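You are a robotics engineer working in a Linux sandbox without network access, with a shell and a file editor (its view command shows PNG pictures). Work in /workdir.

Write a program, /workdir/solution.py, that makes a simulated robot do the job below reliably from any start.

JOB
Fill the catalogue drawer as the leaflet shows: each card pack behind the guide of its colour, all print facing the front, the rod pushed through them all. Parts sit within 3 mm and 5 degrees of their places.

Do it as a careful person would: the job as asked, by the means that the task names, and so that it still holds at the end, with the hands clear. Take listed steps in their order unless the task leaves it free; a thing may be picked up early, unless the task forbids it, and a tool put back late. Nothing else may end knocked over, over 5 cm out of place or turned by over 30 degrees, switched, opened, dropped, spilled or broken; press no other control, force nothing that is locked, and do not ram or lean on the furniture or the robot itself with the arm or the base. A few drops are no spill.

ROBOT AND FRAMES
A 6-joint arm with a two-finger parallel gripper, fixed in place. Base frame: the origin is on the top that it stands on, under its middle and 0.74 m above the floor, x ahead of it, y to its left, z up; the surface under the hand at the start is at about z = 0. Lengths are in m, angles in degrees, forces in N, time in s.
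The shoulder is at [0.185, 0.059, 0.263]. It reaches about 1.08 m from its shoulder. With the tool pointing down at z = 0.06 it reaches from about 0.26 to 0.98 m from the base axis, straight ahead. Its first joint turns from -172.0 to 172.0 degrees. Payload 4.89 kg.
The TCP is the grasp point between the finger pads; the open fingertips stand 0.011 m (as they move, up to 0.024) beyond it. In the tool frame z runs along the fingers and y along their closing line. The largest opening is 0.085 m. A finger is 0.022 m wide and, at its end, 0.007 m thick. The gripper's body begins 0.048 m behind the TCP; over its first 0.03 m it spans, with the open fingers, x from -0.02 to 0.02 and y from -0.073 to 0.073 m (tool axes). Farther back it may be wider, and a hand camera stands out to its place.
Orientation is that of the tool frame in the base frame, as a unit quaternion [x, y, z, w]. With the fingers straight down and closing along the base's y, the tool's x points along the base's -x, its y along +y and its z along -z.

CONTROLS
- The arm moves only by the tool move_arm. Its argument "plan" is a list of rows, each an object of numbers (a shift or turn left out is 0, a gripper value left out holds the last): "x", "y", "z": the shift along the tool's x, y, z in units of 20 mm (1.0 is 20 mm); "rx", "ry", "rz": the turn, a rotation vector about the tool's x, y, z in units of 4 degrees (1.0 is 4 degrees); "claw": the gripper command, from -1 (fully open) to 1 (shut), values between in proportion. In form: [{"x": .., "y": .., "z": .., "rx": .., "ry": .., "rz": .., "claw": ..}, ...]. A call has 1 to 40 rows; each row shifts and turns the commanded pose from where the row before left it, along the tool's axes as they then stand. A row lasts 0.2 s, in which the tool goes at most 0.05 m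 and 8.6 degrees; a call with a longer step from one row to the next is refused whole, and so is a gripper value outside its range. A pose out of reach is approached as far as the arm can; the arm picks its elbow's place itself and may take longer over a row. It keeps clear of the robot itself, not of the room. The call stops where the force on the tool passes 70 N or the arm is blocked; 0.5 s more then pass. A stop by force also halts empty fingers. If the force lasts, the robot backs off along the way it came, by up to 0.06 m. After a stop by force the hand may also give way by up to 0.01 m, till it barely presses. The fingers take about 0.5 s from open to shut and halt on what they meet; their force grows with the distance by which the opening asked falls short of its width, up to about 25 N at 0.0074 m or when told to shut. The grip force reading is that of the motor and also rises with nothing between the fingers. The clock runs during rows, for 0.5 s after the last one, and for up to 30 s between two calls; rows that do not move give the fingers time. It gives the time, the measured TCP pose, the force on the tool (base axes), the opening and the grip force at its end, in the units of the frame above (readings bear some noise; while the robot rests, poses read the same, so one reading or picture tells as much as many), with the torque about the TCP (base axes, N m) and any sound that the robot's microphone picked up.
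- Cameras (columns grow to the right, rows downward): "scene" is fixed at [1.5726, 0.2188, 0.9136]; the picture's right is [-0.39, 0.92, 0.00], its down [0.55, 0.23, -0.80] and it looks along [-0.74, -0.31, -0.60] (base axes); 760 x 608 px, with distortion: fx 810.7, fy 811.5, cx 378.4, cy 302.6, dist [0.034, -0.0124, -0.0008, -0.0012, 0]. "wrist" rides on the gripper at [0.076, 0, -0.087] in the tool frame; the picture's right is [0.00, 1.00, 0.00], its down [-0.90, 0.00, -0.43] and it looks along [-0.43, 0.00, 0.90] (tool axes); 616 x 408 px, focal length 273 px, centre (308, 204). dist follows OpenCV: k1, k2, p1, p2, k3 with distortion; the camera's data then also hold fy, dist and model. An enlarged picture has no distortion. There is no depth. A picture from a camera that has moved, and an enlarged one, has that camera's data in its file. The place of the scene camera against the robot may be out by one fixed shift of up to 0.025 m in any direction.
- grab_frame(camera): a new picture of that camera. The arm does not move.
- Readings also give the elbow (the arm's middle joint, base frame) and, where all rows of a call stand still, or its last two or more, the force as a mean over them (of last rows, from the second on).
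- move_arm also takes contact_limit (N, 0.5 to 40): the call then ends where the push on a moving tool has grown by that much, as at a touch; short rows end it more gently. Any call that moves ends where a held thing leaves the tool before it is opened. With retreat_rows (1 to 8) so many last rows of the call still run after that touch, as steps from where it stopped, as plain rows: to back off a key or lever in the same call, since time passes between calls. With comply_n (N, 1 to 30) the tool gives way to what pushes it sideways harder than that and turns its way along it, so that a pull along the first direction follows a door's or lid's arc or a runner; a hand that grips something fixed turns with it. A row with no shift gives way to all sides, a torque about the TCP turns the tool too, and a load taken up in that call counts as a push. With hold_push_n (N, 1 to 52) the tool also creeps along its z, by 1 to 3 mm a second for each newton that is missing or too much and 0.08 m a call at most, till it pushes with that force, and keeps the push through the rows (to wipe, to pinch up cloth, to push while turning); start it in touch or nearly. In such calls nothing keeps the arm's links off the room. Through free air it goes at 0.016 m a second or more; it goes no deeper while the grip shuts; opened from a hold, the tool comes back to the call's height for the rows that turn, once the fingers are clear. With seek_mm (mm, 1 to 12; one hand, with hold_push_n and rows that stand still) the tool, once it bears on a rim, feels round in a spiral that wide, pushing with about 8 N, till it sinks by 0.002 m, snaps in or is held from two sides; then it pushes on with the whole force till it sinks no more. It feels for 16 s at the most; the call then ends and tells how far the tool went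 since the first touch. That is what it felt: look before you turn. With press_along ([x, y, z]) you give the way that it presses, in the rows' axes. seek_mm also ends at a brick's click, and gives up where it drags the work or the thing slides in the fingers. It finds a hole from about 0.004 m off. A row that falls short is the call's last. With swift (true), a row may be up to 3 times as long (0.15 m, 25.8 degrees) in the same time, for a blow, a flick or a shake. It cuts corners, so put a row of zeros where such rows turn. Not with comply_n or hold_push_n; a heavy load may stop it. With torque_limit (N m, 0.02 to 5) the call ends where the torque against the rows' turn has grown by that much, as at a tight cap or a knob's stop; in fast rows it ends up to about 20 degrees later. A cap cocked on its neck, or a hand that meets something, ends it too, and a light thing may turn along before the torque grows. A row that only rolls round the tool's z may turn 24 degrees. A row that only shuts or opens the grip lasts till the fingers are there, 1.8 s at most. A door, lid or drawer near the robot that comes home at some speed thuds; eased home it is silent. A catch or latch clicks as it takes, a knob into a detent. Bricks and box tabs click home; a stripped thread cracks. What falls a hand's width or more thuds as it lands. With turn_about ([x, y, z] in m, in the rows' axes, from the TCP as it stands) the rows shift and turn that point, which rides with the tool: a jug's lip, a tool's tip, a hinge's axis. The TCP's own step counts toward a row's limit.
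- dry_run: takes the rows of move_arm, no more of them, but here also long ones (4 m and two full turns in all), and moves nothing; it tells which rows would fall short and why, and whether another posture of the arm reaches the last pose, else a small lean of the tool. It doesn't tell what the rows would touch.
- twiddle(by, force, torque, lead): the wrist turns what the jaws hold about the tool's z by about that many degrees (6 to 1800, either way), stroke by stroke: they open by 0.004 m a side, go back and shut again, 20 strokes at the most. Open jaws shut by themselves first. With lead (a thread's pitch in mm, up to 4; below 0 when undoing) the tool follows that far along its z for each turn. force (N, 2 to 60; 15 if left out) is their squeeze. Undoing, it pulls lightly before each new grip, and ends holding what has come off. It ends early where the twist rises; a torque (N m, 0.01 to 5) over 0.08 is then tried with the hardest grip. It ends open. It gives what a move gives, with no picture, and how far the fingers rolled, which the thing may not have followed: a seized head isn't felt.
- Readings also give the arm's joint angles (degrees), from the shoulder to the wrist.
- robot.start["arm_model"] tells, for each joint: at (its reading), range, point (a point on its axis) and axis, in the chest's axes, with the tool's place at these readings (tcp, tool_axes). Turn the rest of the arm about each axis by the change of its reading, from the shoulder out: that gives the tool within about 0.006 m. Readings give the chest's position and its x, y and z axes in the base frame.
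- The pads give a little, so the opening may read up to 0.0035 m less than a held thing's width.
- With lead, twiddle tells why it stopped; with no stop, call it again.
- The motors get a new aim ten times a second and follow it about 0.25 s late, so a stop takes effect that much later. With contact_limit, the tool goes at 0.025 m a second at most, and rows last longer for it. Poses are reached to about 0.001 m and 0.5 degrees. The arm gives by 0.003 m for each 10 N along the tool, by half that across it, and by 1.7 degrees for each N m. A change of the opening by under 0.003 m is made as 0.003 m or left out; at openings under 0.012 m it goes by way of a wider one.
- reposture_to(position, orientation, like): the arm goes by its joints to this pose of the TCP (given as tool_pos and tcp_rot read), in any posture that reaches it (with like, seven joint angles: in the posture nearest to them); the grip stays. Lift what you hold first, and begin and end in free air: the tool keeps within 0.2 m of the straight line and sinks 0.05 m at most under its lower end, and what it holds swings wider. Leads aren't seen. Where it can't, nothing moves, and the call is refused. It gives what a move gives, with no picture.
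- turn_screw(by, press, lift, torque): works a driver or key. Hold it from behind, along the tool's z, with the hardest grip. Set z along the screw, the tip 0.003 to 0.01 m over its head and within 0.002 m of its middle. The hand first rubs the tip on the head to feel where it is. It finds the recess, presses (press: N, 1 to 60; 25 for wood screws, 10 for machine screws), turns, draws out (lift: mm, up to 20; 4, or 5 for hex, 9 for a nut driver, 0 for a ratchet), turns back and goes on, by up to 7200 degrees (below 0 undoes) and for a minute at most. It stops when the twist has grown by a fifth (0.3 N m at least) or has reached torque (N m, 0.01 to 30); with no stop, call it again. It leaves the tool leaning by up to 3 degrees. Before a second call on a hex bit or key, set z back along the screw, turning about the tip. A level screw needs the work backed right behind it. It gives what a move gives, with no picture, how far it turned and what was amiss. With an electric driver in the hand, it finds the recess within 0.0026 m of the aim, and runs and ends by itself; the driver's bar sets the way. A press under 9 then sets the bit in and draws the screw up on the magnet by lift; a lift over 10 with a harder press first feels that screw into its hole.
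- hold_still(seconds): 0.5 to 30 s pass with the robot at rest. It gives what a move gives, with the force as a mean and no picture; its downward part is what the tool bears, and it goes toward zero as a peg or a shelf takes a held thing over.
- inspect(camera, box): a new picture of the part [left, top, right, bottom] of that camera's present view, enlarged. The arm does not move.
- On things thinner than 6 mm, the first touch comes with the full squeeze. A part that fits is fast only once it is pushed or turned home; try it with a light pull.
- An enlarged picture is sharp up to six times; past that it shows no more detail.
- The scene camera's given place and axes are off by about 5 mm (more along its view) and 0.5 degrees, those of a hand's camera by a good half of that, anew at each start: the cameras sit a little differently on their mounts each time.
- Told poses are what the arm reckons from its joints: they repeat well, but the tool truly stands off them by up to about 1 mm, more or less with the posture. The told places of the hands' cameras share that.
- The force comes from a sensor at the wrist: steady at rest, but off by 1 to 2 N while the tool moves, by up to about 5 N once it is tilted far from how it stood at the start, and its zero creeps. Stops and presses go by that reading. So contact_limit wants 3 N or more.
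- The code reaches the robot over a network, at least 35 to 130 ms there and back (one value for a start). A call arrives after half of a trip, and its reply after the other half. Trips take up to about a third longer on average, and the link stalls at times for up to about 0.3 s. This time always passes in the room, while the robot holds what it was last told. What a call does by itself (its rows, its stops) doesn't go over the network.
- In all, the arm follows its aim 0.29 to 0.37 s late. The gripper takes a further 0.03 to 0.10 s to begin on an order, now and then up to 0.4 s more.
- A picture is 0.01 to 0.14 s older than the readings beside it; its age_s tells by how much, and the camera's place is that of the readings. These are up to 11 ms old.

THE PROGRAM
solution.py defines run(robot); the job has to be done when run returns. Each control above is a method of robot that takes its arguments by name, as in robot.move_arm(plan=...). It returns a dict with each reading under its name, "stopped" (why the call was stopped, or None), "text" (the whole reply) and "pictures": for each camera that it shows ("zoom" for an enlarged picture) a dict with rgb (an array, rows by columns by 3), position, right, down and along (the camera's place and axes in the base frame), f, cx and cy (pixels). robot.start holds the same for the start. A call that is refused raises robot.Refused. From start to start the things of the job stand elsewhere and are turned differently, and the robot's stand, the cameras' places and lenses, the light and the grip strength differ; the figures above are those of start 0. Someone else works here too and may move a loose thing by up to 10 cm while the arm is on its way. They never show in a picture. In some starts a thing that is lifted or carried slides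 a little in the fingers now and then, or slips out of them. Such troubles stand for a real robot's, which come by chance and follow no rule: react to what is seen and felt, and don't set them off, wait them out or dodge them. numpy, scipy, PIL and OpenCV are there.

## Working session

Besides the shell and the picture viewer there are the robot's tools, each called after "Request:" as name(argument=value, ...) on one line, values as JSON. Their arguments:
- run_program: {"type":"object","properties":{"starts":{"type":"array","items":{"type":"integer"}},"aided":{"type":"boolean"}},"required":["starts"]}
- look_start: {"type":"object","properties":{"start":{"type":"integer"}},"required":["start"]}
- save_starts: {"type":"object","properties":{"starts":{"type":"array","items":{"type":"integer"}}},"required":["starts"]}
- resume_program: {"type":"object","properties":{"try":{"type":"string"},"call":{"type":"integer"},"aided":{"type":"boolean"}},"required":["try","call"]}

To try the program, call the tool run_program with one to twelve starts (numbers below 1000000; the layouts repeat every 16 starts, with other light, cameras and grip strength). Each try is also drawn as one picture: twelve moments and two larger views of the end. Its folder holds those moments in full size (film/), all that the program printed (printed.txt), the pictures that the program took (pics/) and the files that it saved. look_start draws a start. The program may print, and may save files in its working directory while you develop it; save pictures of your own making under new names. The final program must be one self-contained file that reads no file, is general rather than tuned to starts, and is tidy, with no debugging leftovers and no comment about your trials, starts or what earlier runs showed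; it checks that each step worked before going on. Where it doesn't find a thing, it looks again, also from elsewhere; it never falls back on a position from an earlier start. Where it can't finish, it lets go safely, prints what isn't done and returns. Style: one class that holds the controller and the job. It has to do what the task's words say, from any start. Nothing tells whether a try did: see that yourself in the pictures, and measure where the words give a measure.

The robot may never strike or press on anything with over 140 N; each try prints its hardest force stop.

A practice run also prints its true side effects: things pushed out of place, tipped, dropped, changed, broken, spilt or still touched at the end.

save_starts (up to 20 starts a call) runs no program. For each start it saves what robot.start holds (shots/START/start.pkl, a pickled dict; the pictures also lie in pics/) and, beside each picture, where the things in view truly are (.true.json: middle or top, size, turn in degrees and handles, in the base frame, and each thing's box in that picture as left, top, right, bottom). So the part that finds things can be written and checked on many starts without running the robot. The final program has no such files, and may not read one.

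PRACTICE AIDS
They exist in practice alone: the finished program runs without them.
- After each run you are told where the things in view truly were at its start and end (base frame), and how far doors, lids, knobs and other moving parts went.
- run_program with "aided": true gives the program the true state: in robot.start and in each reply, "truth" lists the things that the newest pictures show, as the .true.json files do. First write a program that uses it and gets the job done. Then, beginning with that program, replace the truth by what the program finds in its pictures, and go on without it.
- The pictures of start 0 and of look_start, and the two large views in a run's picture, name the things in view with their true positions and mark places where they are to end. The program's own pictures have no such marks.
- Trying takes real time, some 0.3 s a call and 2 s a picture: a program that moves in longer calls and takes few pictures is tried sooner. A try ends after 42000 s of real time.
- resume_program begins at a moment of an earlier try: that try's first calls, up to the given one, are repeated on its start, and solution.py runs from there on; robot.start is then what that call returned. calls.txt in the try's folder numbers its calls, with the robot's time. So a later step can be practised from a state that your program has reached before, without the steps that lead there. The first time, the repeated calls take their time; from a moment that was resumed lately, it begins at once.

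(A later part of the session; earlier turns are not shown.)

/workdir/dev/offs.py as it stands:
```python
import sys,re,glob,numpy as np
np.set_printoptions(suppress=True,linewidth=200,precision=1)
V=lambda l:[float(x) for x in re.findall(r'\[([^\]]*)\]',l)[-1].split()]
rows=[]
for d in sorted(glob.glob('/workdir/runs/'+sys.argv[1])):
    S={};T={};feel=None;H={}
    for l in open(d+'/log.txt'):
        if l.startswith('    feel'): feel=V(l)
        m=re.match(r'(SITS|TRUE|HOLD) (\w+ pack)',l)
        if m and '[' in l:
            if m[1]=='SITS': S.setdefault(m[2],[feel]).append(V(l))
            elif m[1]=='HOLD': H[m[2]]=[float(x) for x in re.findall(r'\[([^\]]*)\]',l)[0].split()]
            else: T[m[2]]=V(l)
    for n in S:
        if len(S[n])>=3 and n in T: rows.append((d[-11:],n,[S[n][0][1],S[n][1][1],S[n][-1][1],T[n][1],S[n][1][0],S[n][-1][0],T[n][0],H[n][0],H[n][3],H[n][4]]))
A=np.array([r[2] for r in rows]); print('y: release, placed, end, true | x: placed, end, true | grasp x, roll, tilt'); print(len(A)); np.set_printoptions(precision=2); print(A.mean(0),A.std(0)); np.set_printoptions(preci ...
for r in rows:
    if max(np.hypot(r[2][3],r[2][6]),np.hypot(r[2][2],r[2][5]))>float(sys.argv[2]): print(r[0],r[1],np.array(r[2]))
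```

Request:
run_program(starts=[161,162,163,165,167,168,169,171,172,173,174,175], aided=true)

```text
start 161: the program ran to its end; ended at 800 s after 439 calls; force stops 0; side effects: none; picture: runs/055_start161/film.png
truly, at the start (base frame, m): catalogue drawer middle [0.492, -0.298, 0.044], turned 177.0 degrees; green card pack middle [0.694, -0.292, 0.038], turned 177.0 degrees; green guide board middle [0.116, -0.338, 0.053], turned 178.0 degrees; pink card pack middle [0.916, -0.124, 0.038], turned -147.0 degrees; pink guide board middle [0.277, -0.314, 0.053], turned 178.0 degrees; yellow card pack middle [0.722, -0.377, 0.038], turned 152.0 degrees; yellow guide board middle [0.274, -0.374, 0.053], turned 178.0 degrees; blue card pack middle [0.863, -0.368, 0.038], turned -27.0 degrees; blue guide board middle [0.117, -0.308, 0.053], turned 178.0 degrees; white card pack middle [0.73, -0.165, 0.038], turned -179.0 degrees; white guide board middle [0.114, -0.368, 0.053], turned 178.0 degrees; orange card pack middle [0.857, -0.264, 0.038], turned -160.0 degrees; orange guide board middle [0.275, -0.344, 0.053], turned 178.0 degrees; brass drawer rod middle [0.335, -0.072, 0.022], turned -151.0 degrees; rod cradle middle [0.317, -0.082, 0.013], turned -151.0 degrees
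truly, at the end (base frame, m): catalogue drawer middle [0.49, -0.288, 0.044], turned 172.0 degrees; green card pack middle [0.419, -0.279, 0.044], turned -97.0 degrees; green guide board middle [0.402, -0.277, 0.054], turned -98.0 degrees; pink card pack middle [0.451, -0.284, 0.044], turned -98.0 degrees; pink guide board middle [0.434, -0.282, 0.054], turned -98.0 degrees; yellow card pack middle [0.484, -0.287, 0.044], turned -98.0 degrees; yellow guide board middle [0.467, -0.286, 0.054], turned -98.0 degrees; blue card pack middle [0.516, -0.292, 0.044], turned -98.0 degrees; blue guide board middle [0.501, -0.289, 0.054], turned -98.0 degrees; white card pack middle [0.549, -0.296, 0.044], turned -97.0 degrees; white guide board middle [0.533, -0.294, 0.054], turned -98.0 degrees; orange card pack middle [0.582, -0.301, 0.044], turned -98.0 degrees; orange guide board middle [0.566, -0.299, 0.054], turned -98.0 degrees; leaflet middle [0.567, -0.56, 0.133], turned -177.0 degrees; rod cradle middle [0.317, -0.082, 0.013], turned -151.0 degrees; slotted stand middle [0.196, -0.341, 0.011], turned 178.0 degrees
Trying again: the green guide slipped out of the fingers.
The drawer is filled.

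start 162: the program ran to its end; ended at 733 s after 415 calls; force stops 0; side effects: none; picture: runs/055_start162/film.png
truly, at the start (base frame, m): catalogue drawer middle [0.462, -0.297, 0.044], turned 176.0 degrees; green card pack middle [0.677, -0.296, 0.038], turned 165.0 degrees; green guide board middle [0.081, -0.295, 0.053], turned 178.0 degrees; pink card pack middle [0.85, -0.113, 0.038], turned 58.0 degrees; pink guide board middle [0.242, -0.272, 0.053], turned 178.0 degrees; yellow card pack middle [0.667, -0.383, 0.038], turned 178.0 degrees; yellow guide board middle [0.239, -0.332, 0.053], turned 178.0 degrees; blue card pack middle [0.927, -0.363, 0.038], turned 170.0 degrees; blue guide board middle [0.082, -0.265, 0.053], turned 178.0 degrees; white card pack middle [0.681, -0.103, 0.038], turned 162.0 degrees; white guide board middle [0.079, -0.325, 0.053], turned 178.0 degrees; orange card pack middle [0.755, -0.204, 0.038], turned -176.0 degrees; orange guide board middle [0.24, -0.302, 0.053], turned 178.0 degrees; brass drawer rod middle [0.329, -0.045, 0.022], turned -156.0 degrees; leaflet middle [0.621, -0.535, 0.133], turned -175.0 degrees; rod cradle middle [0.31, -0.053, 0.013], turned -156.0 degrees
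truly, at the end (base frame, m): catalogue drawer middle [0.461, -0.269, 0.044], turned 164.0 degrees; green card pack middle [0.392, -0.251, 0.044], turned -105.0 degrees; green guide board middle [0.376, -0.247, 0.054], turned -105.0 degrees; pink card pack middle [0.423, -0.26, 0.044], turned -105.0 degrees; pink guide board middle [0.407, -0.255, 0.054], turned -106.0 degrees; yellow card pack middle [0.456, -0.268, 0.044], turned -106.0 degrees; yellow guide board middle [0.439, -0.264, 0.054], turned -106.0 degrees; blue card pack middle [0.486, -0.277, 0.044], turned -105.0 degrees; blue guide board middle [0.471, -0.272, 0.054], turned -106.0 degrees; white card pack middle [0.519, -0.286, 0.044], turned -105.0 degrees; white guide board middle [0.504, -0.281, 0.054], turned -105.0 degrees; orange card pack middle [0.551, -0.294, 0.044], turned -106.0 degrees; orange guide board middle [0.536, -0.29, 0.054], turned -106.0 degrees; leaflet middle [0.621, -0.535, 0.133], turned -175.0 degrees; rod cradle middle [0.311, -0.054, 0.013], turned -156.0 degrees; slotted stand middle [0.16, -0.299, 0.011], turned 178.0 degrees
The drawer is filled.

start 163: the program ran to its end; ended at 682 s after 393 calls; force stops 0; side effects: none; picture: runs/055_start163/film.png
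truly, at the start (base frame, m): catalogue drawer middle [0.436, -0.288, 0.044], turned -171.0 degrees; green card pack middle [0.669, -0.295, 0.038], turned -179.0 degrees; green guide board middle [0.018, -0.324, 0.053], turned -176.0 degrees; pink card pack middle [0.787, -0.119, 0.038], turned 147.0 degrees; pink guide board middle [0.176, -0.283, 0.053], turned -176.0 degrees; yellow card pack middle [0.636, -0.382, 0.038], turned 125.0 degrees; yellow guide board middle [0.18, -0.343, 0.053], turned -176.0 degrees; blue card pack middle [0.777, -0.443, 0.038], turned 156.0 degrees; blue guide board middle [0.016, -0.294, 0.053], turned -176.0 degrees; white card pack middle [0.51, -0.072, 0.038], turned -144.0 degrees; white guide board middle [0.02, -0.353, 0.053], turned -176.0 degrees; orange card pack middle [0.817, -0.34, 0.038], turned 149.0 degrees; orange guide board middle [0.178, -0.313, 0.053], turned -176.0 degrees; brass drawer rod middle [0.26, -0.132, 0.022], turned -164.0 degrees
truly, at the end (base frame, m): catalogue drawer middle [0.438, -0.317, 0.044], turned -158.0 degrees; green card pack middle [0.372, -0.341, 0.044], turned -69.0 degrees; green guide board middle [0.356, -0.348, 0.054], turned -69.0 degrees; pink card pack middle [0.402, -0.329, 0.044], turned -69.0 degrees; pink guide board middle [0.386, -0.337, 0.054], turned -68.0 degrees; yellow card pack middle [0.433, -0.318, 0.044], turned -68.0 degrees; yellow guide board middle [0.417, -0.326, 0.054], turned -68.0 degrees; blue card pack middle [0.463, -0.306, 0.044], turned -68.0 degrees; blue guide board middle [0.448, -0.313, 0.054], turned -68.0 degrees; white card pack middle [0.494, -0.294, 0.044], turned -68.0 degrees; white guide board middle [0.479, -0.301, 0.054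], turned -68.0 degrees; orange card pack middle [0.525, -0.282, 0.044], turned -68.0 degrees; orange guide board middle [0.51, -0.288, 0.054], turned -68.0 degrees; brass drawer rod middle [0.429, -0.321, 0.017], turned -158.0 degrees; rod cradle middle [0.241, -0.137, 0.013], turned -165.0 degrees; leaflet middle [0.461, -0.561, 0.133], turned -178.0 degrees
The drawer is filled.

start 165: the program ran to its end; ended at 731 s after 411 calls; force stops 0; side effects: none; picture: runs/055_start165/film.png
truly, at the start (base frame, m): catalogue drawer middle [0.486, -0.33, 0.044], turned 175.0 degrees; green card pack middle [0.752, -0.359, 0.038], turned -179.0 degrees; green guide board middle [0.102, -0.348, 0.053], turned 178.0 degrees; pink card pack middle [0.828, -0.147, 0.038], turned -17.0 degrees; pink guide board middle [0.263, -0.324, 0.053], turned 178.0 degrees; yellow card pack middle [0.736, -0.412, 0.038], turned 174.0 degrees; yellow guide board middle [0.261, -0.384, 0.053], turned 178.0 degrees; blue card pack middle [0.888, -0.5, 0.038], turned -178.0 degrees; blue guide board middle [0.103, -0.318, 0.053], turned 178.0 degrees; white card pack middle [0.717, -0.241, 0.038], turned 36.0 degrees; white guide board middle [0.101, -0.378, 0.053], turned 178.0 degrees; orange card pack middle [0.897, -0.324, 0.038], turned 13.0 degrees; orange guide board middle [0.262, -0.354, 0.053], turned 178.0 degrees; brass drawer rod middle [0.369, -0.134, 0.022], turned 158.0 degrees; slotted stand middle [0.182, -0.351, 0.011], turned 178.0 degrees; leaflet middle [0.483, -0.601, 0.133], turned -179.0 degrees
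truly, at the end (base frame, m): catalogue drawer middle [0.484, -0.311, 0.044], turned 167.0 degrees; green card pack middle [0.414, -0.296, 0.044], turned -102.0 degrees; green guide board middle [0.397, -0.292, 0.054], turned -103.0 degrees; pink card pack middle [0.449, -0.304, 0.044], turned -103.0 degrees; pink guide board middle [0.429, -0.299, 0.054], turned -103.0 degrees; yellow card pack middle [0.478, -0.31, 0.044], turned -103.0 degrees; yellow guide board middle [0.462, -0.307, 0.054], turned -103.0 degrees; blue card pack middle [0.51, -0.318, 0.044], turned -103.0 degrees; blue guide board middle [0.494, -0.313, 0.054], turned -103.0 degrees; white card pack middle [0.543, -0.324, 0.044], turned -103.0 degrees; white guide board middle [0.526, -0.321, 0.054], turned -103.0 degrees; orange card pack middle [0.575, -0.331, 0.044], turned -103.0 degrees; orange guide board middle [0.558, -0.329, 0.054], turned -103.0 degrees; rod cradle middle [0.35, -0.126, 0.013], turned 158.0 degrees; leaflet middle [0.483, -0.601, 0.133], turned -179.0 degrees; slotted stand middle [0.182, -0.351, 0.011], turned 178.0 degrees
Not in place: pink pack.

start 167: the program ran to its end; ended at 937 s after 513 calls; force stops 0; side effects: none; picture: runs/055_start167/film.png
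truly, at the start (base frame, m): catalogue drawer middle [0.461, -0.358, 0.044], turned 179.0 degrees; green card pack middle [0.704, -0.363, 0.038], turned -164.0 degrees; green guide board middle [0.075, -0.402, 0.053], turned 164.0 degrees; pink card pack middle [0.823, -0.171, 0.038], turned -177.0 degrees; pink guide board middle [0.237, -0.416, 0.053], turned 164.0 degrees; yellow card pack middle [0.676, -0.459, 0.038], turned -172.0 degrees; yellow guide board middle [0.221, -0.474, 0.053], turned 164.0 degrees; blue card pack middle [0.855, -0.474, 0.038], turned 159.0 degrees; blue guide board middle [0.083, -0.373, 0.053], turned 164.0 degrees; white card pack middle [0.631, -0.18, 0.038], turned -156.0 degrees; white guide board middle [0.067, -0.431, 0.053], turned 164.0 degrees; orange card pack middle [0.851, -0.256, 0.038], turned -158.0 degrees; orange guide board middle [0.229, -0.445, 0.053], turned 164.0 degrees; brass drawer rod middle [0.288, -0.117, 0.022], turned -172.0 degrees; slotted stand middle [0.152, -0.423, 0.011], turned 164.0 degrees
truly, at the end (base frame, m): catalogue drawer middle [0.459, -0.352, 0.044], turned 176.0 degrees; green card pack middle [0.387, -0.349, 0.044], turned -94.0 degrees; green guide board middle [0.371, -0.347, 0.054], turned -94.0 degrees; pink card pack middle [0.419, -0.35, 0.044], turned -95.0 degrees; pink guide board middle [0.403, -0.349, 0.054], turned -94.0 degrees; yellow card pack middle [0.453, -0.352, 0.044], turned -94.0 degrees; yellow guide board middle [0.437, -0.351, 0.054], turned -94.0 degrees; blue card pack middle [0.486, -0.353, 0.044], turned -95.0 degrees; blue guide board middle [0.47, -0.352, 0.054], turned -94.0 degrees; white card pack middle [0.519, -0.357, 0.044], turned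 -94.0 degrees; white guide board middle [0.502, -0.356, 0.054], turned -94.0 degrees; orange card pack middle [0.552, -0.359, 0.044], turned -94.0 degrees; orange guide board middle [0.535, -0.359, 0.054], turned -94.0 degrees; rod cradle middle [0.268, -0.12, 0.013], turned -172.0 degrees; leaflet middle [0.555, -0.606, 0.133], turned -178.0 degrees; slotted stand middle [0.152, -0.423, 0.011], turned 164.0 degrees
Trying again: the pink pack slipped out of the fingers.
Trying again: the pink pack slipped out of the fingers.
Trying again: the pink pack isn't where it was.
The drawer is filled.

start 168: the program ran to its end; ended at 655 s after 375 calls; force stops 0; side effects: none; picture: runs/055_start168/film.png
truly, at the start (base frame, m): catalogue drawer middle [0.434, -0.346, 0.044], turned -168.0 degrees; green card pack middle [0.65, -0.328, 0.038], turned -177.0 degrees; green guide board middle [0.002, -0.33, 0.053], turned -177.0 degrees; pink card pack middle [0.776, -0.162, 0.038], turned -168.0 degrees; pink guide board middle [0.16, -0.291, 0.053], turned -177.0 degrees; yellow card pack middle [0.712, -0.427, 0.038], turned -81.0 degrees; yellow guide board middle [0.163, -0.351, 0.053], turned -177.0 degrees; blue card pack middle [0.835, -0.456, 0.038], turned 167.0 degrees; blue guide board middle [0.0, -0.3, 0.053], turned -177.0 degrees; white card pack middle [0.574, -0.146, 0.038], turned 146.0 degrees; white guide board middle [0.003, -0.36, 0.053], turned -177.0 degrees; orange card pack middle [0.856, -0.263, 0.038], turned -161.0 degrees; orange guide board middle [0.161, -0.321, 0.053], turned -177.0 degrees; brass drawer rod middle [0.332, -0.07, 0.022], turned 168.0 degrees; rod cradle middle [0.313, -0.065, 0.013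], turned 168.0 degrees; leaflet middle [0.489, -0.61, 0.133], turned 178.0 degrees
truly, at the end (base frame, m): catalogue drawer middle [0.434, -0.349, 0.044], turned -167.0 degrees; green card pack middle [0.364, -0.366, 0.044], turned -77.0 degrees; green guide board middle [0.348, -0.369, 0.054], turned -77.0 degrees; pink card pack middle [0.398, -0.357, 0.044], turned -77.0 degrees; pink guide board middle [0.38, -0.361, 0.054], turned -77.0 degrees; yellow card pack middle [0.429, -0.35, 0.044], turned -77.0 degrees; yellow guide board middle [0.412, -0.354, 0.054], turned -77.0 degrees; blue card pack middle [0.461, -0.343, 0.044], turned -77.0 degrees; blue guide board middle [0.444, -0.346, 0.054], turned -77.0 degrees; white card pack middle [0.493, -0.335, 0.044], turned -77.0 degrees; white guide board middle [0.477, -0.339, 0.054], turned -77.0 degrees; orange card pack middle [0.526, -0.327, 0.044], turned -77.0 degrees; orange guide board middle [0.509, -0.332, 0.054], turned -77.0 degrees; rod cradle middle [0.313, -0.066, 0.013], turned 168.0 degrees; leaflet middle [0.489, -0.61, 0.133], turned 178.0 degrees; slotted stand middle [0.082, -0.325, 0.011], turned -177.0 degrees
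The drawer is filled.

start 169: the program ran to its end; ended at 686 s after 385 calls; force stops 0; side effects: none; picture: runs/055_start169/film.png
truly, at the start (base frame, m): catalogue drawer middle [0.504, -0.377, 0.044], turned -171.0 degrees; green card pack middle [0.721, -0.361, 0.038], turned 172.0 degrees; green guide board middle [0.071, -0.43, 0.053], turned -179.0 degrees; pink card pack middle [0.795, -0.24, 0.038], turned 80.0 degrees; pink guide board middle [0.23, -0.397, 0.053], turned -179.0 degrees; yellow card pack middle [0.736, -0.444, 0.038], turned -176.0 degrees; yellow guide board middle [0.232, -0.457, 0.053], turned -179.0 degrees; blue card pack middle [0.886, -0.491, 0.038], turned -145.0 degrees; blue guide board middle [0.071, -0.4, 0.053], turned -179.0 degrees; white card pack middle [0.656, -0.156, 0.038], turned 66.0 degrees; white guide board middle [0.072, -0.46, 0.053], turned -179.0 degrees; orange card pack middle [0.902, -0.301, 0.038], turned -175.0 degrees; orange guide board middle [0.231, -0.427, 0.053], turned -179.0 degrees; brass drawer rod middle [0.318, -0.146, 0.022], turned -168.0 degrees; rod cradle middle [0.299, -0.15, 0.013], turned -168.0 degrees
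truly, at the end (base frame, m): catalogue drawer middle [0.496, -0.354, 0.044], turned 179.0 degrees; green card pack middle [0.424, -0.354, 0.044], turned -91.0 degrees; green guide board middle [0.408, -0.353, 0.054], turned -91.0 degrees; pink card pack middle [0.458, -0.354, 0.044], turned -91.0 degrees; pink guide board middle [0.441, -0.354, 0.054], turned -91.0 degrees; yellow card pack middle [0.491, -0.355, 0.044], turned -91.0 degrees; yellow guide board middle [0.474, -0.354, 0.054], turned -91.0 degrees; blue card pack middle [0.523, -0.355, 0.044], turned -91.0 degrees; blue guide board middle [0.507, -0.354, 0.054], turned -91.0 degrees; white card pack middle [0.558, -0.355, 0.044], turned -91.0 degrees; white guide board middle [0.54, -0.355, 0.054], turned -91.0 degrees; orange card pack middle [0.59, -0.356, 0.044], turned -91.0 degrees; orange guide board middle [0.573, -0.357, 0.054], turned -91.0 degrees; leaflet middle [0.55, -0.618, 0.133], turned 179.0 degrees; rod cradle middle [0.299, -0.15, 0.013], turned -168.0 degrees
The drawer is filled.

start 171: the program ran to its end; ended at 699 s after 387 calls; force stops 0; side effects: none; picture: runs/055_start171/film.png
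truly, at the start (base frame, m): catalogue drawer middle [0.436, -0.365, 0.044], turned -179.0 degrees; green card pack middle [0.661, -0.366, 0.038], turned 175.0 degrees; green guide board middle [0.031, -0.438, 0.053], turned -177.0 degrees; pink card pack middle [0.811, -0.204, 0.038], turned -154.0 degrees; pink guide board middle [0.189, -0.399, 0.053], turned -177.0 degrees; yellow card pack middle [0.641, -0.413, 0.038], turned -180.0 degrees; yellow guide board middle [0.193, -0.459, 0.053], turned -177.0 degrees; blue card pack middle [0.831, -0.478, 0.038], turned 165.0 degrees; blue guide board middle [0.03, -0.408, 0.053], turned -177.0 degrees; white card pack middle [0.553, -0.175, 0.038], turned 82.0 degrees; white guide board middle [0.033, -0.468, 0.053], turned -177.0 degrees; orange card pack middle [0.849, -0.335, 0.038], turned 32.0 degrees; orange guide board middle [0.191, -0.429, 0.053], turned -177.0 degrees; brass drawer rod middle [0.269, -0.227, 0.022], turned 173.0 degrees; leaflet middle [0.535, -0.58, 0.133], turned -178.0 degrees; slotted stand middle [0.111, -0.433, 0.011], turned -177.0 degrees
truly, at the end (base frame, m): catalogue drawer middle [0.434, -0.356, 0.044], turned 177.0 degrees; green card pack middle [0.363, -0.353, 0.044], turned -93.0 degrees; green guide board middle [0.346, -0.351, 0.054], turned -93.0 degrees; pink card pack middle [0.396, -0.353, 0.044], turned -94.0 degrees; pink guide board middle [0.379, -0.353, 0.054], turned -93.0 degrees; yellow card pack middle [0.43, -0.356, 0.044], turned -93.0 degrees; yellow guide board middle [0.411, -0.354, 0.054], turned -93.0 degrees; blue card pack middle [0.461, -0.358, 0.044], turned -92.0 degrees; blue guide board middle [0.444, -0.356, 0.054], turned -93.0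 degrees; white card pack middle [0.494, -0.36, 0.044], turned -92.0 degrees; white guide board middle [0.477, -0.359, 0.054], turned -93.0 degrees; orange card pack middle [0.527, -0.36, 0.044], turned -93.0 degrees; orange guide board middle [0.51, -0.36, 0.054], turned -93.0 degrees; rod cradle middle [0.249, -0.224, 0.013], turned 173.0 degrees; leaflet middle [0.535, -0.58, 0.133], turned -178.0 degrees; slotted stand middle [0.111, -0.433, 0.011], turned -177.0 degrees
The drawer is filled.

start 172: the program ran to its end; ended at 738 s after 410 calls; force stops 0; side effects: none; picture: runs/055_start172/film.png
truly, at the start (base frame, m): catalogue drawer middle [0.464, -0.369, 0.044], turned -178.0 degrees; green card pack middle [0.669, -0.331, 0.038], turned 179.0 degrees; green guide board middle [0.054, -0.414, 0.053], turned -168.0 degrees; pink card pack middle [0.873, -0.219, 0.038], turned -163.0 degrees; pink guide board middle [0.204, -0.352, 0.053], turned -168.0 degrees; yellow card pack middle [0.715, -0.415, 0.038], turned 137.0 degrees; yellow guide board middle [0.217, -0.411, 0.053], turned -168.0 degrees; blue card pack middle [0.886, -0.443, 0.038], turned -154.0 degrees; blue guide board middle [0.048, -0.385, 0.053], turned -168.0 degrees; white card pack middle [0.617, -0.167, 0.038], turned 16.0 degrees; white guide board middle [0.06, -0.443, 0.053], turned -168.0 degrees; orange card pack middle [0.819, -0.299, 0.038], turned -16.0 degrees; orange guide board middle [0.21, -0.382, 0.053], turned -168.0 degrees; brass drawer rod middle [0.272, -0.094, 0.022], turned 147.0 degrees; leaflet middle [0.523, -0.603, 0.133], turned -180.0 degrees; slotted stand middle [0.132, -0.398, 0.011], turned -168.0 degrees
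truly, at the end (base frame, m): catalogue drawer middle [0.462, -0.4, 0.044], turned -165.0 degrees; green card pack middle [0.393, -0.416, 0.044], turned -75.0 degrees; green guide board middle [0.377, -0.421, 0.054], turned -75.0 degrees; pink card pack middle [0.425, -0.409, 0.044], turned -76.0 degrees; pink guide board middle [0.409, -0.413, 0.054], turned -75.0 degrees; yellow card pack middle [0.457, -0.401, 0.044], turned -75.0 degrees; yellow guide board middle [0.441, -0.406, 0.054], turned -75.0 degrees; blue card pack middle [0.489, -0.394, 0.044], turned -75.0 degrees; blue guide board middle [0.473, -0.398, 0.054], turned -75.0 degrees; white card pack middle [0.521, -0.385, 0.044], turned -76.0 degrees; white guide board middle [0.505, -0.39, 0.054], turned -75.0 degrees; orange card pack middle [0.554, -0.376, 0.044], turned -76.0 degrees; orange guide board middle [0.537, -0.381, 0.054], turned -75.0 degrees; brass drawer rod middle [0.453, -0.402, 0.017], turned -165.0 degrees; leaflet middle [0.523, -0.603, 0.133], turned -180.0 degrees; slotted stand middle [0.132, -0.398, 0.011], turned -168.0 degrees
The drawer is filled.

start 173: the program ran to its end; ended at 850 s after 469 calls; force stops 0; side effects: none; picture: runs/055_start173/film.png
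truly, at the start (base frame, m): catalogue drawer middle [0.517, -0.359, 0.044], turned 175.0 degrees; green card pack middle [0.721, -0.367, 0.038], turned -172.0 degrees; green guide board middle [0.104, -0.393, 0.053], turned -175.0 degrees; pink card pack middle [0.834, -0.161, 0.038], turned -43.0 degrees; pink guide board middle [0.261, -0.349, 0.053], turned -175.0 degrees; yellow card pack middle [0.731, -0.42, 0.038], turned -177.0 degrees; yellow guide board middle [0.266, -0.409, 0.053], turned -175.0 degrees; blue card pack middle [0.884, -0.448, 0.038], turned 173.0 degrees; blue guide board middle [0.101, -0.363, 0.053], turned -175.0 degrees; white card pack middle [0.661, -0.153, 0.038], turned -173.0 degrees; white guide board middle [0.106, -0.423, 0.053], turned -175.0 degrees; orange card pack middle [0.915, -0.304, 0.038], turned -162.0 degrees; orange guide board middle [0.263, -0.379, 0.053], turned -175.0 degrees; brass drawer rod middle [0.317, -0.155, 0.022], turned -147.0 degrees; slotted stand middle [0.184, -0.386, 0.011], turned -175.0 degrees; leaflet middle [0.49, -0.58, 0.133], turned 178.0 degrees
truly, at the end (base frame, m): catalogue drawer middle [0.515, -0.338, 0.044], turned 166.0 degrees; green card pack middle [0.446, -0.322, 0.044], turned -103.0 degrees; green guide board middle [0.43, -0.318, 0.054], turned -103.0 degrees; pink card pack middle [0.479, -0.33, 0.044], turned -103.0 degrees; pink guide board middle [0.461, -0.326, 0.054], turned -104.0 degrees; yellow card pack middle [0.51, -0.337, 0.044], turned -104.0 degrees; yellow guide board middle [0.494, -0.333, 0.054], turned -104.0 degrees; blue card pack middle [0.541, -0.345, 0.044], turned -104.0 degrees; blue guide board middle [0.526, -0.341, 0.054], turned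 -103.0 degrees; white card pack middle [0.574, -0.352, 0.044], turned -104.0 degrees; white guide board middle [0.558, -0.348, 0.054], turned -104.0 degrees; orange card pack middle [0.607, -0.36, 0.044], turned -104.0 degrees; orange guide board middle [0.59, -0.357, 0.054], turned -104.0 degrees; leaflet middle [0.49, -0.58, 0.133], turned 178.0 degrees; rod cradle middle [0.3, -0.166, 0.013], turned -147.0 degrees; slotted stand middle [0.184, -0.386, 0.011], turned -175.0 degrees
Trying again: the blue pack met something on its way down.
Trying again: the blue guide slipped out of the fingers.
Trying again: the pink guide slipped out of the fingers.
The drawer is filled.

start 174: the program ran to its end; ended at 1142 s after 618 calls; force stops 0; side effects: none; picture: runs/055_start174/film.png
truly, at the start (base frame, m): catalogue drawer middle [0.426, -0.344, 0.044], turned 172.0 degrees; green card pack middle [0.676, -0.341, 0.038], turned 175.0 degrees; green guide board middle [0.032, -0.348, 0.053], turned 171.0 degrees; pink card pack middle [0.849, -0.2, 0.038], turned 146.0 degrees; pink guide board middle [0.194, -0.343, 0.053], turned 171.0 degrees; yellow card pack middle [0.691, -0.44, 0.038], turned -176.0 degrees; yellow guide board middle [0.185, -0.403, 0.053], turned 171.0 degrees; blue card pack middle [0.877, -0.459, 0.038], turned -150.0 degrees; blue guide board middle [0.036, -0.318, 0.053], turned 171.0 degrees; white card pack middle [0.693, -0.22, 0.038], turned -173.0 degrees; white guide board middle [0.027, -0.377, 0.053], turned 171.0 degrees; orange card pack middle [0.822, -0.357, 0.038], turned -163.0 degrees; orange guide board middle [0.19, -0.373, 0.053], turned 171.0 degrees; brass drawer rod middle [0.325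, -0.155, 0.022], turned -163.0 degrees; rod cradle middle [0.305, -0.161, 0.013], turned -163.0 degrees
truly, at the end (base frame, m): catalogue drawer middle [0.426, -0.344, 0.044], turned 172.0 degrees; green card pack middle [0.355, -0.333, 0.044], turned -98.0 degrees; green guide board middle [0.045, -0.296, 0.02], turned 172.0 degrees; pink card pack middle [0.387, -0.338, 0.044], turned -98.0 degrees; pink guide board middle [0.37, -0.337, 0.054], turned -98.0 degrees; yellow card pack middle [0.42, -0.343, 0.044], turned -98.0 degrees; yellow guide board middle [0.403, -0.342, 0.054], turned -98.0 degrees; blue card pack middle [0.453, -0.349, 0.044], turned -98.0 degrees; blue guide board middle [0.436, -0.345, 0.054], turned -98.0 degrees; white card pack middle [0.485, -0.352, 0.044], turned -98.0 degrees; white guide board middle [0.47, -0.349, 0.054], turned -98.0 degrees; orange card pack middle [0.518, -0.356, 0.044], turned -98.0 degrees; orange guide board middle [0.501, -0.355, 0.054], turned -98.0 degrees; brass drawer rod middle [0.325, -0.155, 0.022], turned -163.0 degrees; slotted stand middle [0.111, -0.36, 0.011], turned 171.0 degrees; rod cradle middle [0.305, -0.161, 0.013], turned -163.0 degrees
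Trying again: the green guide slipped out of the fingers.
Trying again: there is no way to grip the green guide.
Trying again: there is no way to grip the green guide.
Trying again: there is no way to grip the green guide.
Stopping: there is no way to grip the green guide.
Not in place: green guide, rod.

start 175: the program ran to its end; ended at 740 s after 410 calls; force stops 0; side effects: none; picture: runs/055_start175/film.png
truly, at the start (base frame, m): catalogue drawer middle [0.511, -0.285, 0.044], turned -180.0 degrees; green card pack middle [0.72, -0.295, 0.038], turned -178.0 degrees; green guide board middle [0.121, -0.311, 0.053], turned -175.0 degrees; pink card pack middle [0.898, -0.218, 0.038], turned 170.0 degrees; pink guide board middle [0.278, -0.269, 0.053], turned -175.0 degrees; yellow card pack middle [0.797, -0.376, 0.038], turned -33.0 degrees; yellow guide board middle [0.283, -0.328, 0.053], turned -175.0 degrees; blue card pack middle [0.842, -0.508, 0.038], turned -50.0 degrees; blue guide board middle [0.119, -0.281, 0.053], turned -175.0 degrees; white card pack middle [0.742, -0.113, 0.038], turned 142.0 degrees; white guide board middle [0.124, -0.341, 0.053], turned -175.0 degrees; orange card pack middle [0.882, -0.293, 0.038], turned 174.0 degrees; orange guide board middle [0.281, -0.298, 0.053], turned -175.0 degrees; brass drawer rod middle [0.314, -0.083, 0.022], turned -176.0 degrees; rod cradle middle [0.294, -0.084, 0.013], turned -176.0 degrees; leaflet middle [0.422, -0.568, 0.133], turned 180.0 degrees
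truly, at the end (base frame, m): catalogue drawer middle [0.509, -0.253, 0.044], turned 167.0 degrees; green card pack middle [0.439, -0.238, 0.044], turned -103.0 degrees; green guide board middle [0.423, -0.234, 0.054], turned -103.0 degrees; pink card pack middle [0.47, -0.246, 0.044], turned -103.0 degrees; pink guide board middle [0.455, -0.241, 0.054], turned -103.0 degrees; yellow card pack middle [0.503, -0.252, 0.044], turned -104.0 degrees; yellow guide board middle [0.487, -0.249, 0.054], turned -103.0 degrees; blue card pack middle [0.536, -0.259, 0.044], turned -104.0 degrees; blue guide board middle [0.519, -0.255, 0.054], turned -103.0 degrees; white card pack middle [0.567, -0.267, 0.044], turned -104.0 degrees; white guide board middle [0.552, -0.263, 0.054], turned -103.0 degrees; orange card pack middle [0.601, -0.275, 0.044], turned -103.0 degrees; orange guide board middle [0.584, -0.271, 0.054], turned -103.0 degrees; rod cradle middle [0.294, -0.084, 0.013], turned -176.0 degrees; leaflet middle [0.422, -0.568, 0.133], turned 180.0 degrees; slotted stand middle [0.201, -0.305, 0.011], turned -175.0 degrees
The drawer is filled.
```

```bash
cd /workdir && python3 dev/offs.py '055_*' 1.7; grep WORST runs/055_*/log.txt; grep -nE "^[>!]|^search|^CLOSE|^facing|thud" runs/055_start174/log.txt | sed -n '/green guide/,$p' | grep -vE "release|fit_f" | cut -c1-150 | head -50
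```

```text
y: release, placed, end, true | x: placed, end, true | grasp x, roll, tilt
66
[ 0.05 -0.18  0.09  0.6  -0.01  0.17  0.2   1.77  0.16 -0.35] [ 0.38  0.46  0.74  0.8   0.61  0.7   0.93 21.96  0.4   2.6 ]
55_start163 pink pack [ 0.2  0.1  0.3  1.1 -0.5 -1.  -2.1 -1.6  0.6  0.1]
55_start163 green pack [  0.5   0.5   0.6   1.8  -0.6  -0.8  -2.  -35.4   0.4  -0.3]
55_start165 pink pack [ 0.3 -0.1  3.   3.3 -0.2  1.1  1.1  0.5 -0.   0.1]
55_start167 green pack [-0.7 -0.4 -0.8 -0.   0.6  1.3  2.2 35.4  0.4 -0.1]
55_start168 orange pack [ 0.3  0.6  0.9  1.6 -0.8 -0.9 -0.7  0.1  0.1 -0.4]
55_start168 pink pack [ 0.7  1.   1.3  2.1  0.2 -0.1 -0.3  1.6  0.3 -0.1]
55_start169 white pack [ 0.3  0.8  1.2  2.  -0.2 -0.5 -0.5 -0.   0.4 -0.1]
55_start169 green pack [  0.3  -0.7  -0.7   0.   -0.7   1.1   1.7 -34.2   0.4  -0.1]
55_start171 yellow pack [ 0.4  0.4  2.   2.   0.4  0.8  0.2 -0.3 -0.3 -0.4]
55_start172 orange pack [ 0.6  0.1  1.2  2.1 -0.6 -0.2  0.1  0.5  0.5  0. ]
55_start172 green pack [  0.5   0.3   0.5   1.2  -1.2  -1.1  -2.  -35.1   0.2  -0. ]
55_start173 pink pack [ 0.3 -0.1  0.7  2.1  0.1  1.1  0.8 -0.3  0.4  0.1]
55_start175 pink pack [-0.1 -1.3 -1.  -0.6  0.2  1.3  2.3 -0.8 -0.7  0.1]
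55_start175 green pack [  0.6  -0.6   0.1   0.4  -0.7   1.4   1.8 -37.1  -0.9   0.1]
runs/055_start161/log.txt:WORST pink guide [ 1.71 -0.79 -0.5  -0.14] yaw 0.86
runs/055_start162/log.txt:WORST green guide [ 1.55  0.71 -0.5   0.52] yaw 0.52
runs/055_start163/log.txt:WORST green pack [-2.04  1.8   0.   -0.65] yaw 0.65
runs/055_start165/log.txt:WORST pink pack [1.1  3.32 0.   0.07] yaw 1.07
runs/055_start167/log.txt:WORST green pack [ 2.16 -0.03  0.    0.1 ] yaw 0.9
runs/055_start168/log.txt:WORST pink pack [-0.32  2.12  0.   -0.02] yaw 0.02
runs/055_start169/log.txt:WORST white pack [-0.49  2.01  0.    0.38] yaw 0.62
runs/055_start171/log.txt:WORST yellow pack [ 0.2   2.01 -0.   -0.12] yaw 1.12
runs/055_start172/log.txt:WORST green pack [-2.04  1.2   0.    0.3 ] yaw 0.7
runs/055_start173/log.txt:WORST pink pack [0.81 2.13 0.   0.79] yaw 0.79
runs/055_start174/log.txt:WORST green guide [   3.95 -295.49  -34.5   -90.23] yaw 90.23
runs/055_start175/log.txt:WORST pink pack [ 2.29 -0.56  0.    0.49] yaw 0.51
564:> file_part ['green guide'] (after call 287)
565:> locate_guide ['green guide'] (after call 287)
566:> take_part ['green guide'] (after call 287)
568:> pick ['green guide'] (after call 287)
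573:CLOSE green guide [-42.5   0.   86. ] along [ 0.17 -0.   -0.98] dir 1.0
578:! take_part: RuntimeError('the green guide slipped out of the fingers')
579:! file_part: RuntimeError('the green guide slipped out of the fingers')
581:> file_part ['green guide'] (after call 295)
582:> locate_guides [] (after call 295)
592:> locate_fallen ['green guide'] (after call 299)
597:search_fallen green guide n 5 ERR [1.8 1.3 3.6] yaw -1.4 tilt 113 cpu 0.5
601:search_fallen green guide n 5 ERR [-1.3 -1.1  0.1] yaw 1.2 tilt 113 cpu 0.7
629:> take_part ['green guide'] (after call 314)
630:> drag_clear ['green guide'] (after call 314)
631:> locate_fallen ['green guide'] (after call 314)
636:search_fallen green guide n 5 ERR [ 1.  -0.9 -0.7] yaw -0.1 tilt 113 cpu 0.5
640:search_fallen green guide n 5 ERR [0.1 2.1 6. ] yaw 0.7 tilt 113 cpu 0.6
668:> drag_clear ['green guide'] (after call 329)
669:> locate_fallen ['green guide'] (after call 329)
674:search_fallen green guide n 5 ERR [0.9 2.7 1.2] yaw 2.4 tilt 113 cpu 0.5
678:search_fallen green guide n 5 ERR [ 0.1 -0.9  2.6] yaw -2.3 tilt 113 cpu 0.7
706:> drag_clear ['green guide'] (after call 344)
707:> locate_fallen ['green guide'] (after call 344)
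712:search_fallen green guide n 5 ERR [1.9 2.1 0.6] yaw 1.7 tilt 113 cpu 0.6
716:search_fallen green guide n 5 ERR [-1.9 -0.6  5.5] yaw -2.4 tilt 113 cpu 0.7
744:> drag_clear ['green guide'] (after call 359)
745:> locate_fallen ['green guide'] (after call 359)
750:search_fallen green guide n 5 ERR [3.3 2.1 2.6] yaw -1.4 tilt 113 cpu 0.5
754:search_fallen green guide n 5 ERR [-1.3 -2.7  0.7] yaw -4.9 tilt 113 cpu 0.8
782:> drag_clear ['green guide'] (after call 374)
783:> locate_fallen ['green guide'] (after call 374)
788:search_fallen green guide n 5 ERR [ 1.3  2.9 -1. ] yaw 3.2 tilt 113 cpu 0.6
792:search_fallen green guide n 5 ERR [1.8 0.4 2.2] yaw -2.7 tilt 113 cpu 0.7
820:! take_part: RuntimeError('there is no way to grip the green guide')
821:! file_part: RuntimeError('there is no way to grip the green guide')
823:> file_part ['green guide'] (after call 390)
824:> locate_guide ['green guide'] (after call 390)
825:> take_part ['green guide'] (after call 390)
826:> drag_clear ['green guide'] (after call 390)
827:> locate_fallen ['green guide'] (after call 390)
832:search_fallen green guide n 5 ERR [1.7 5.  2.3] yaw 5.1 tilt 113 cpu 0.5
836:search_fallen green guide n 5 ERR [ 1.  -0.1  2.1] yaw 0.1 tilt 113 cpu 0.8
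864:> drag_clear ['green guide'] (after call 405)
865:> locate_fallen ['green guide'] (after call 405)
870:search_fallen green guide n 5 ERR [0.5 3.6 1.5] yaw 6.3 tilt 113 cpu 0.6
874:search_fallen green guide n 5 ERR [1.  2.9 3.7] yaw 0.5 tilt 113 cpu 0.8
902:> drag_clear ['green guide'] (after call 420)
903:> locate_fallen ['green guide'] (after call 420)
908:search_fallen green guide n 5 ERR [-0.8  5.5  3.6] yaw 7.9 tilt 113 cpu 0.5
912:search_fallen green guide n 5 ERR [2.1 1.1 1.5] yaw -1.0 tilt 113 cpu 0.8
```

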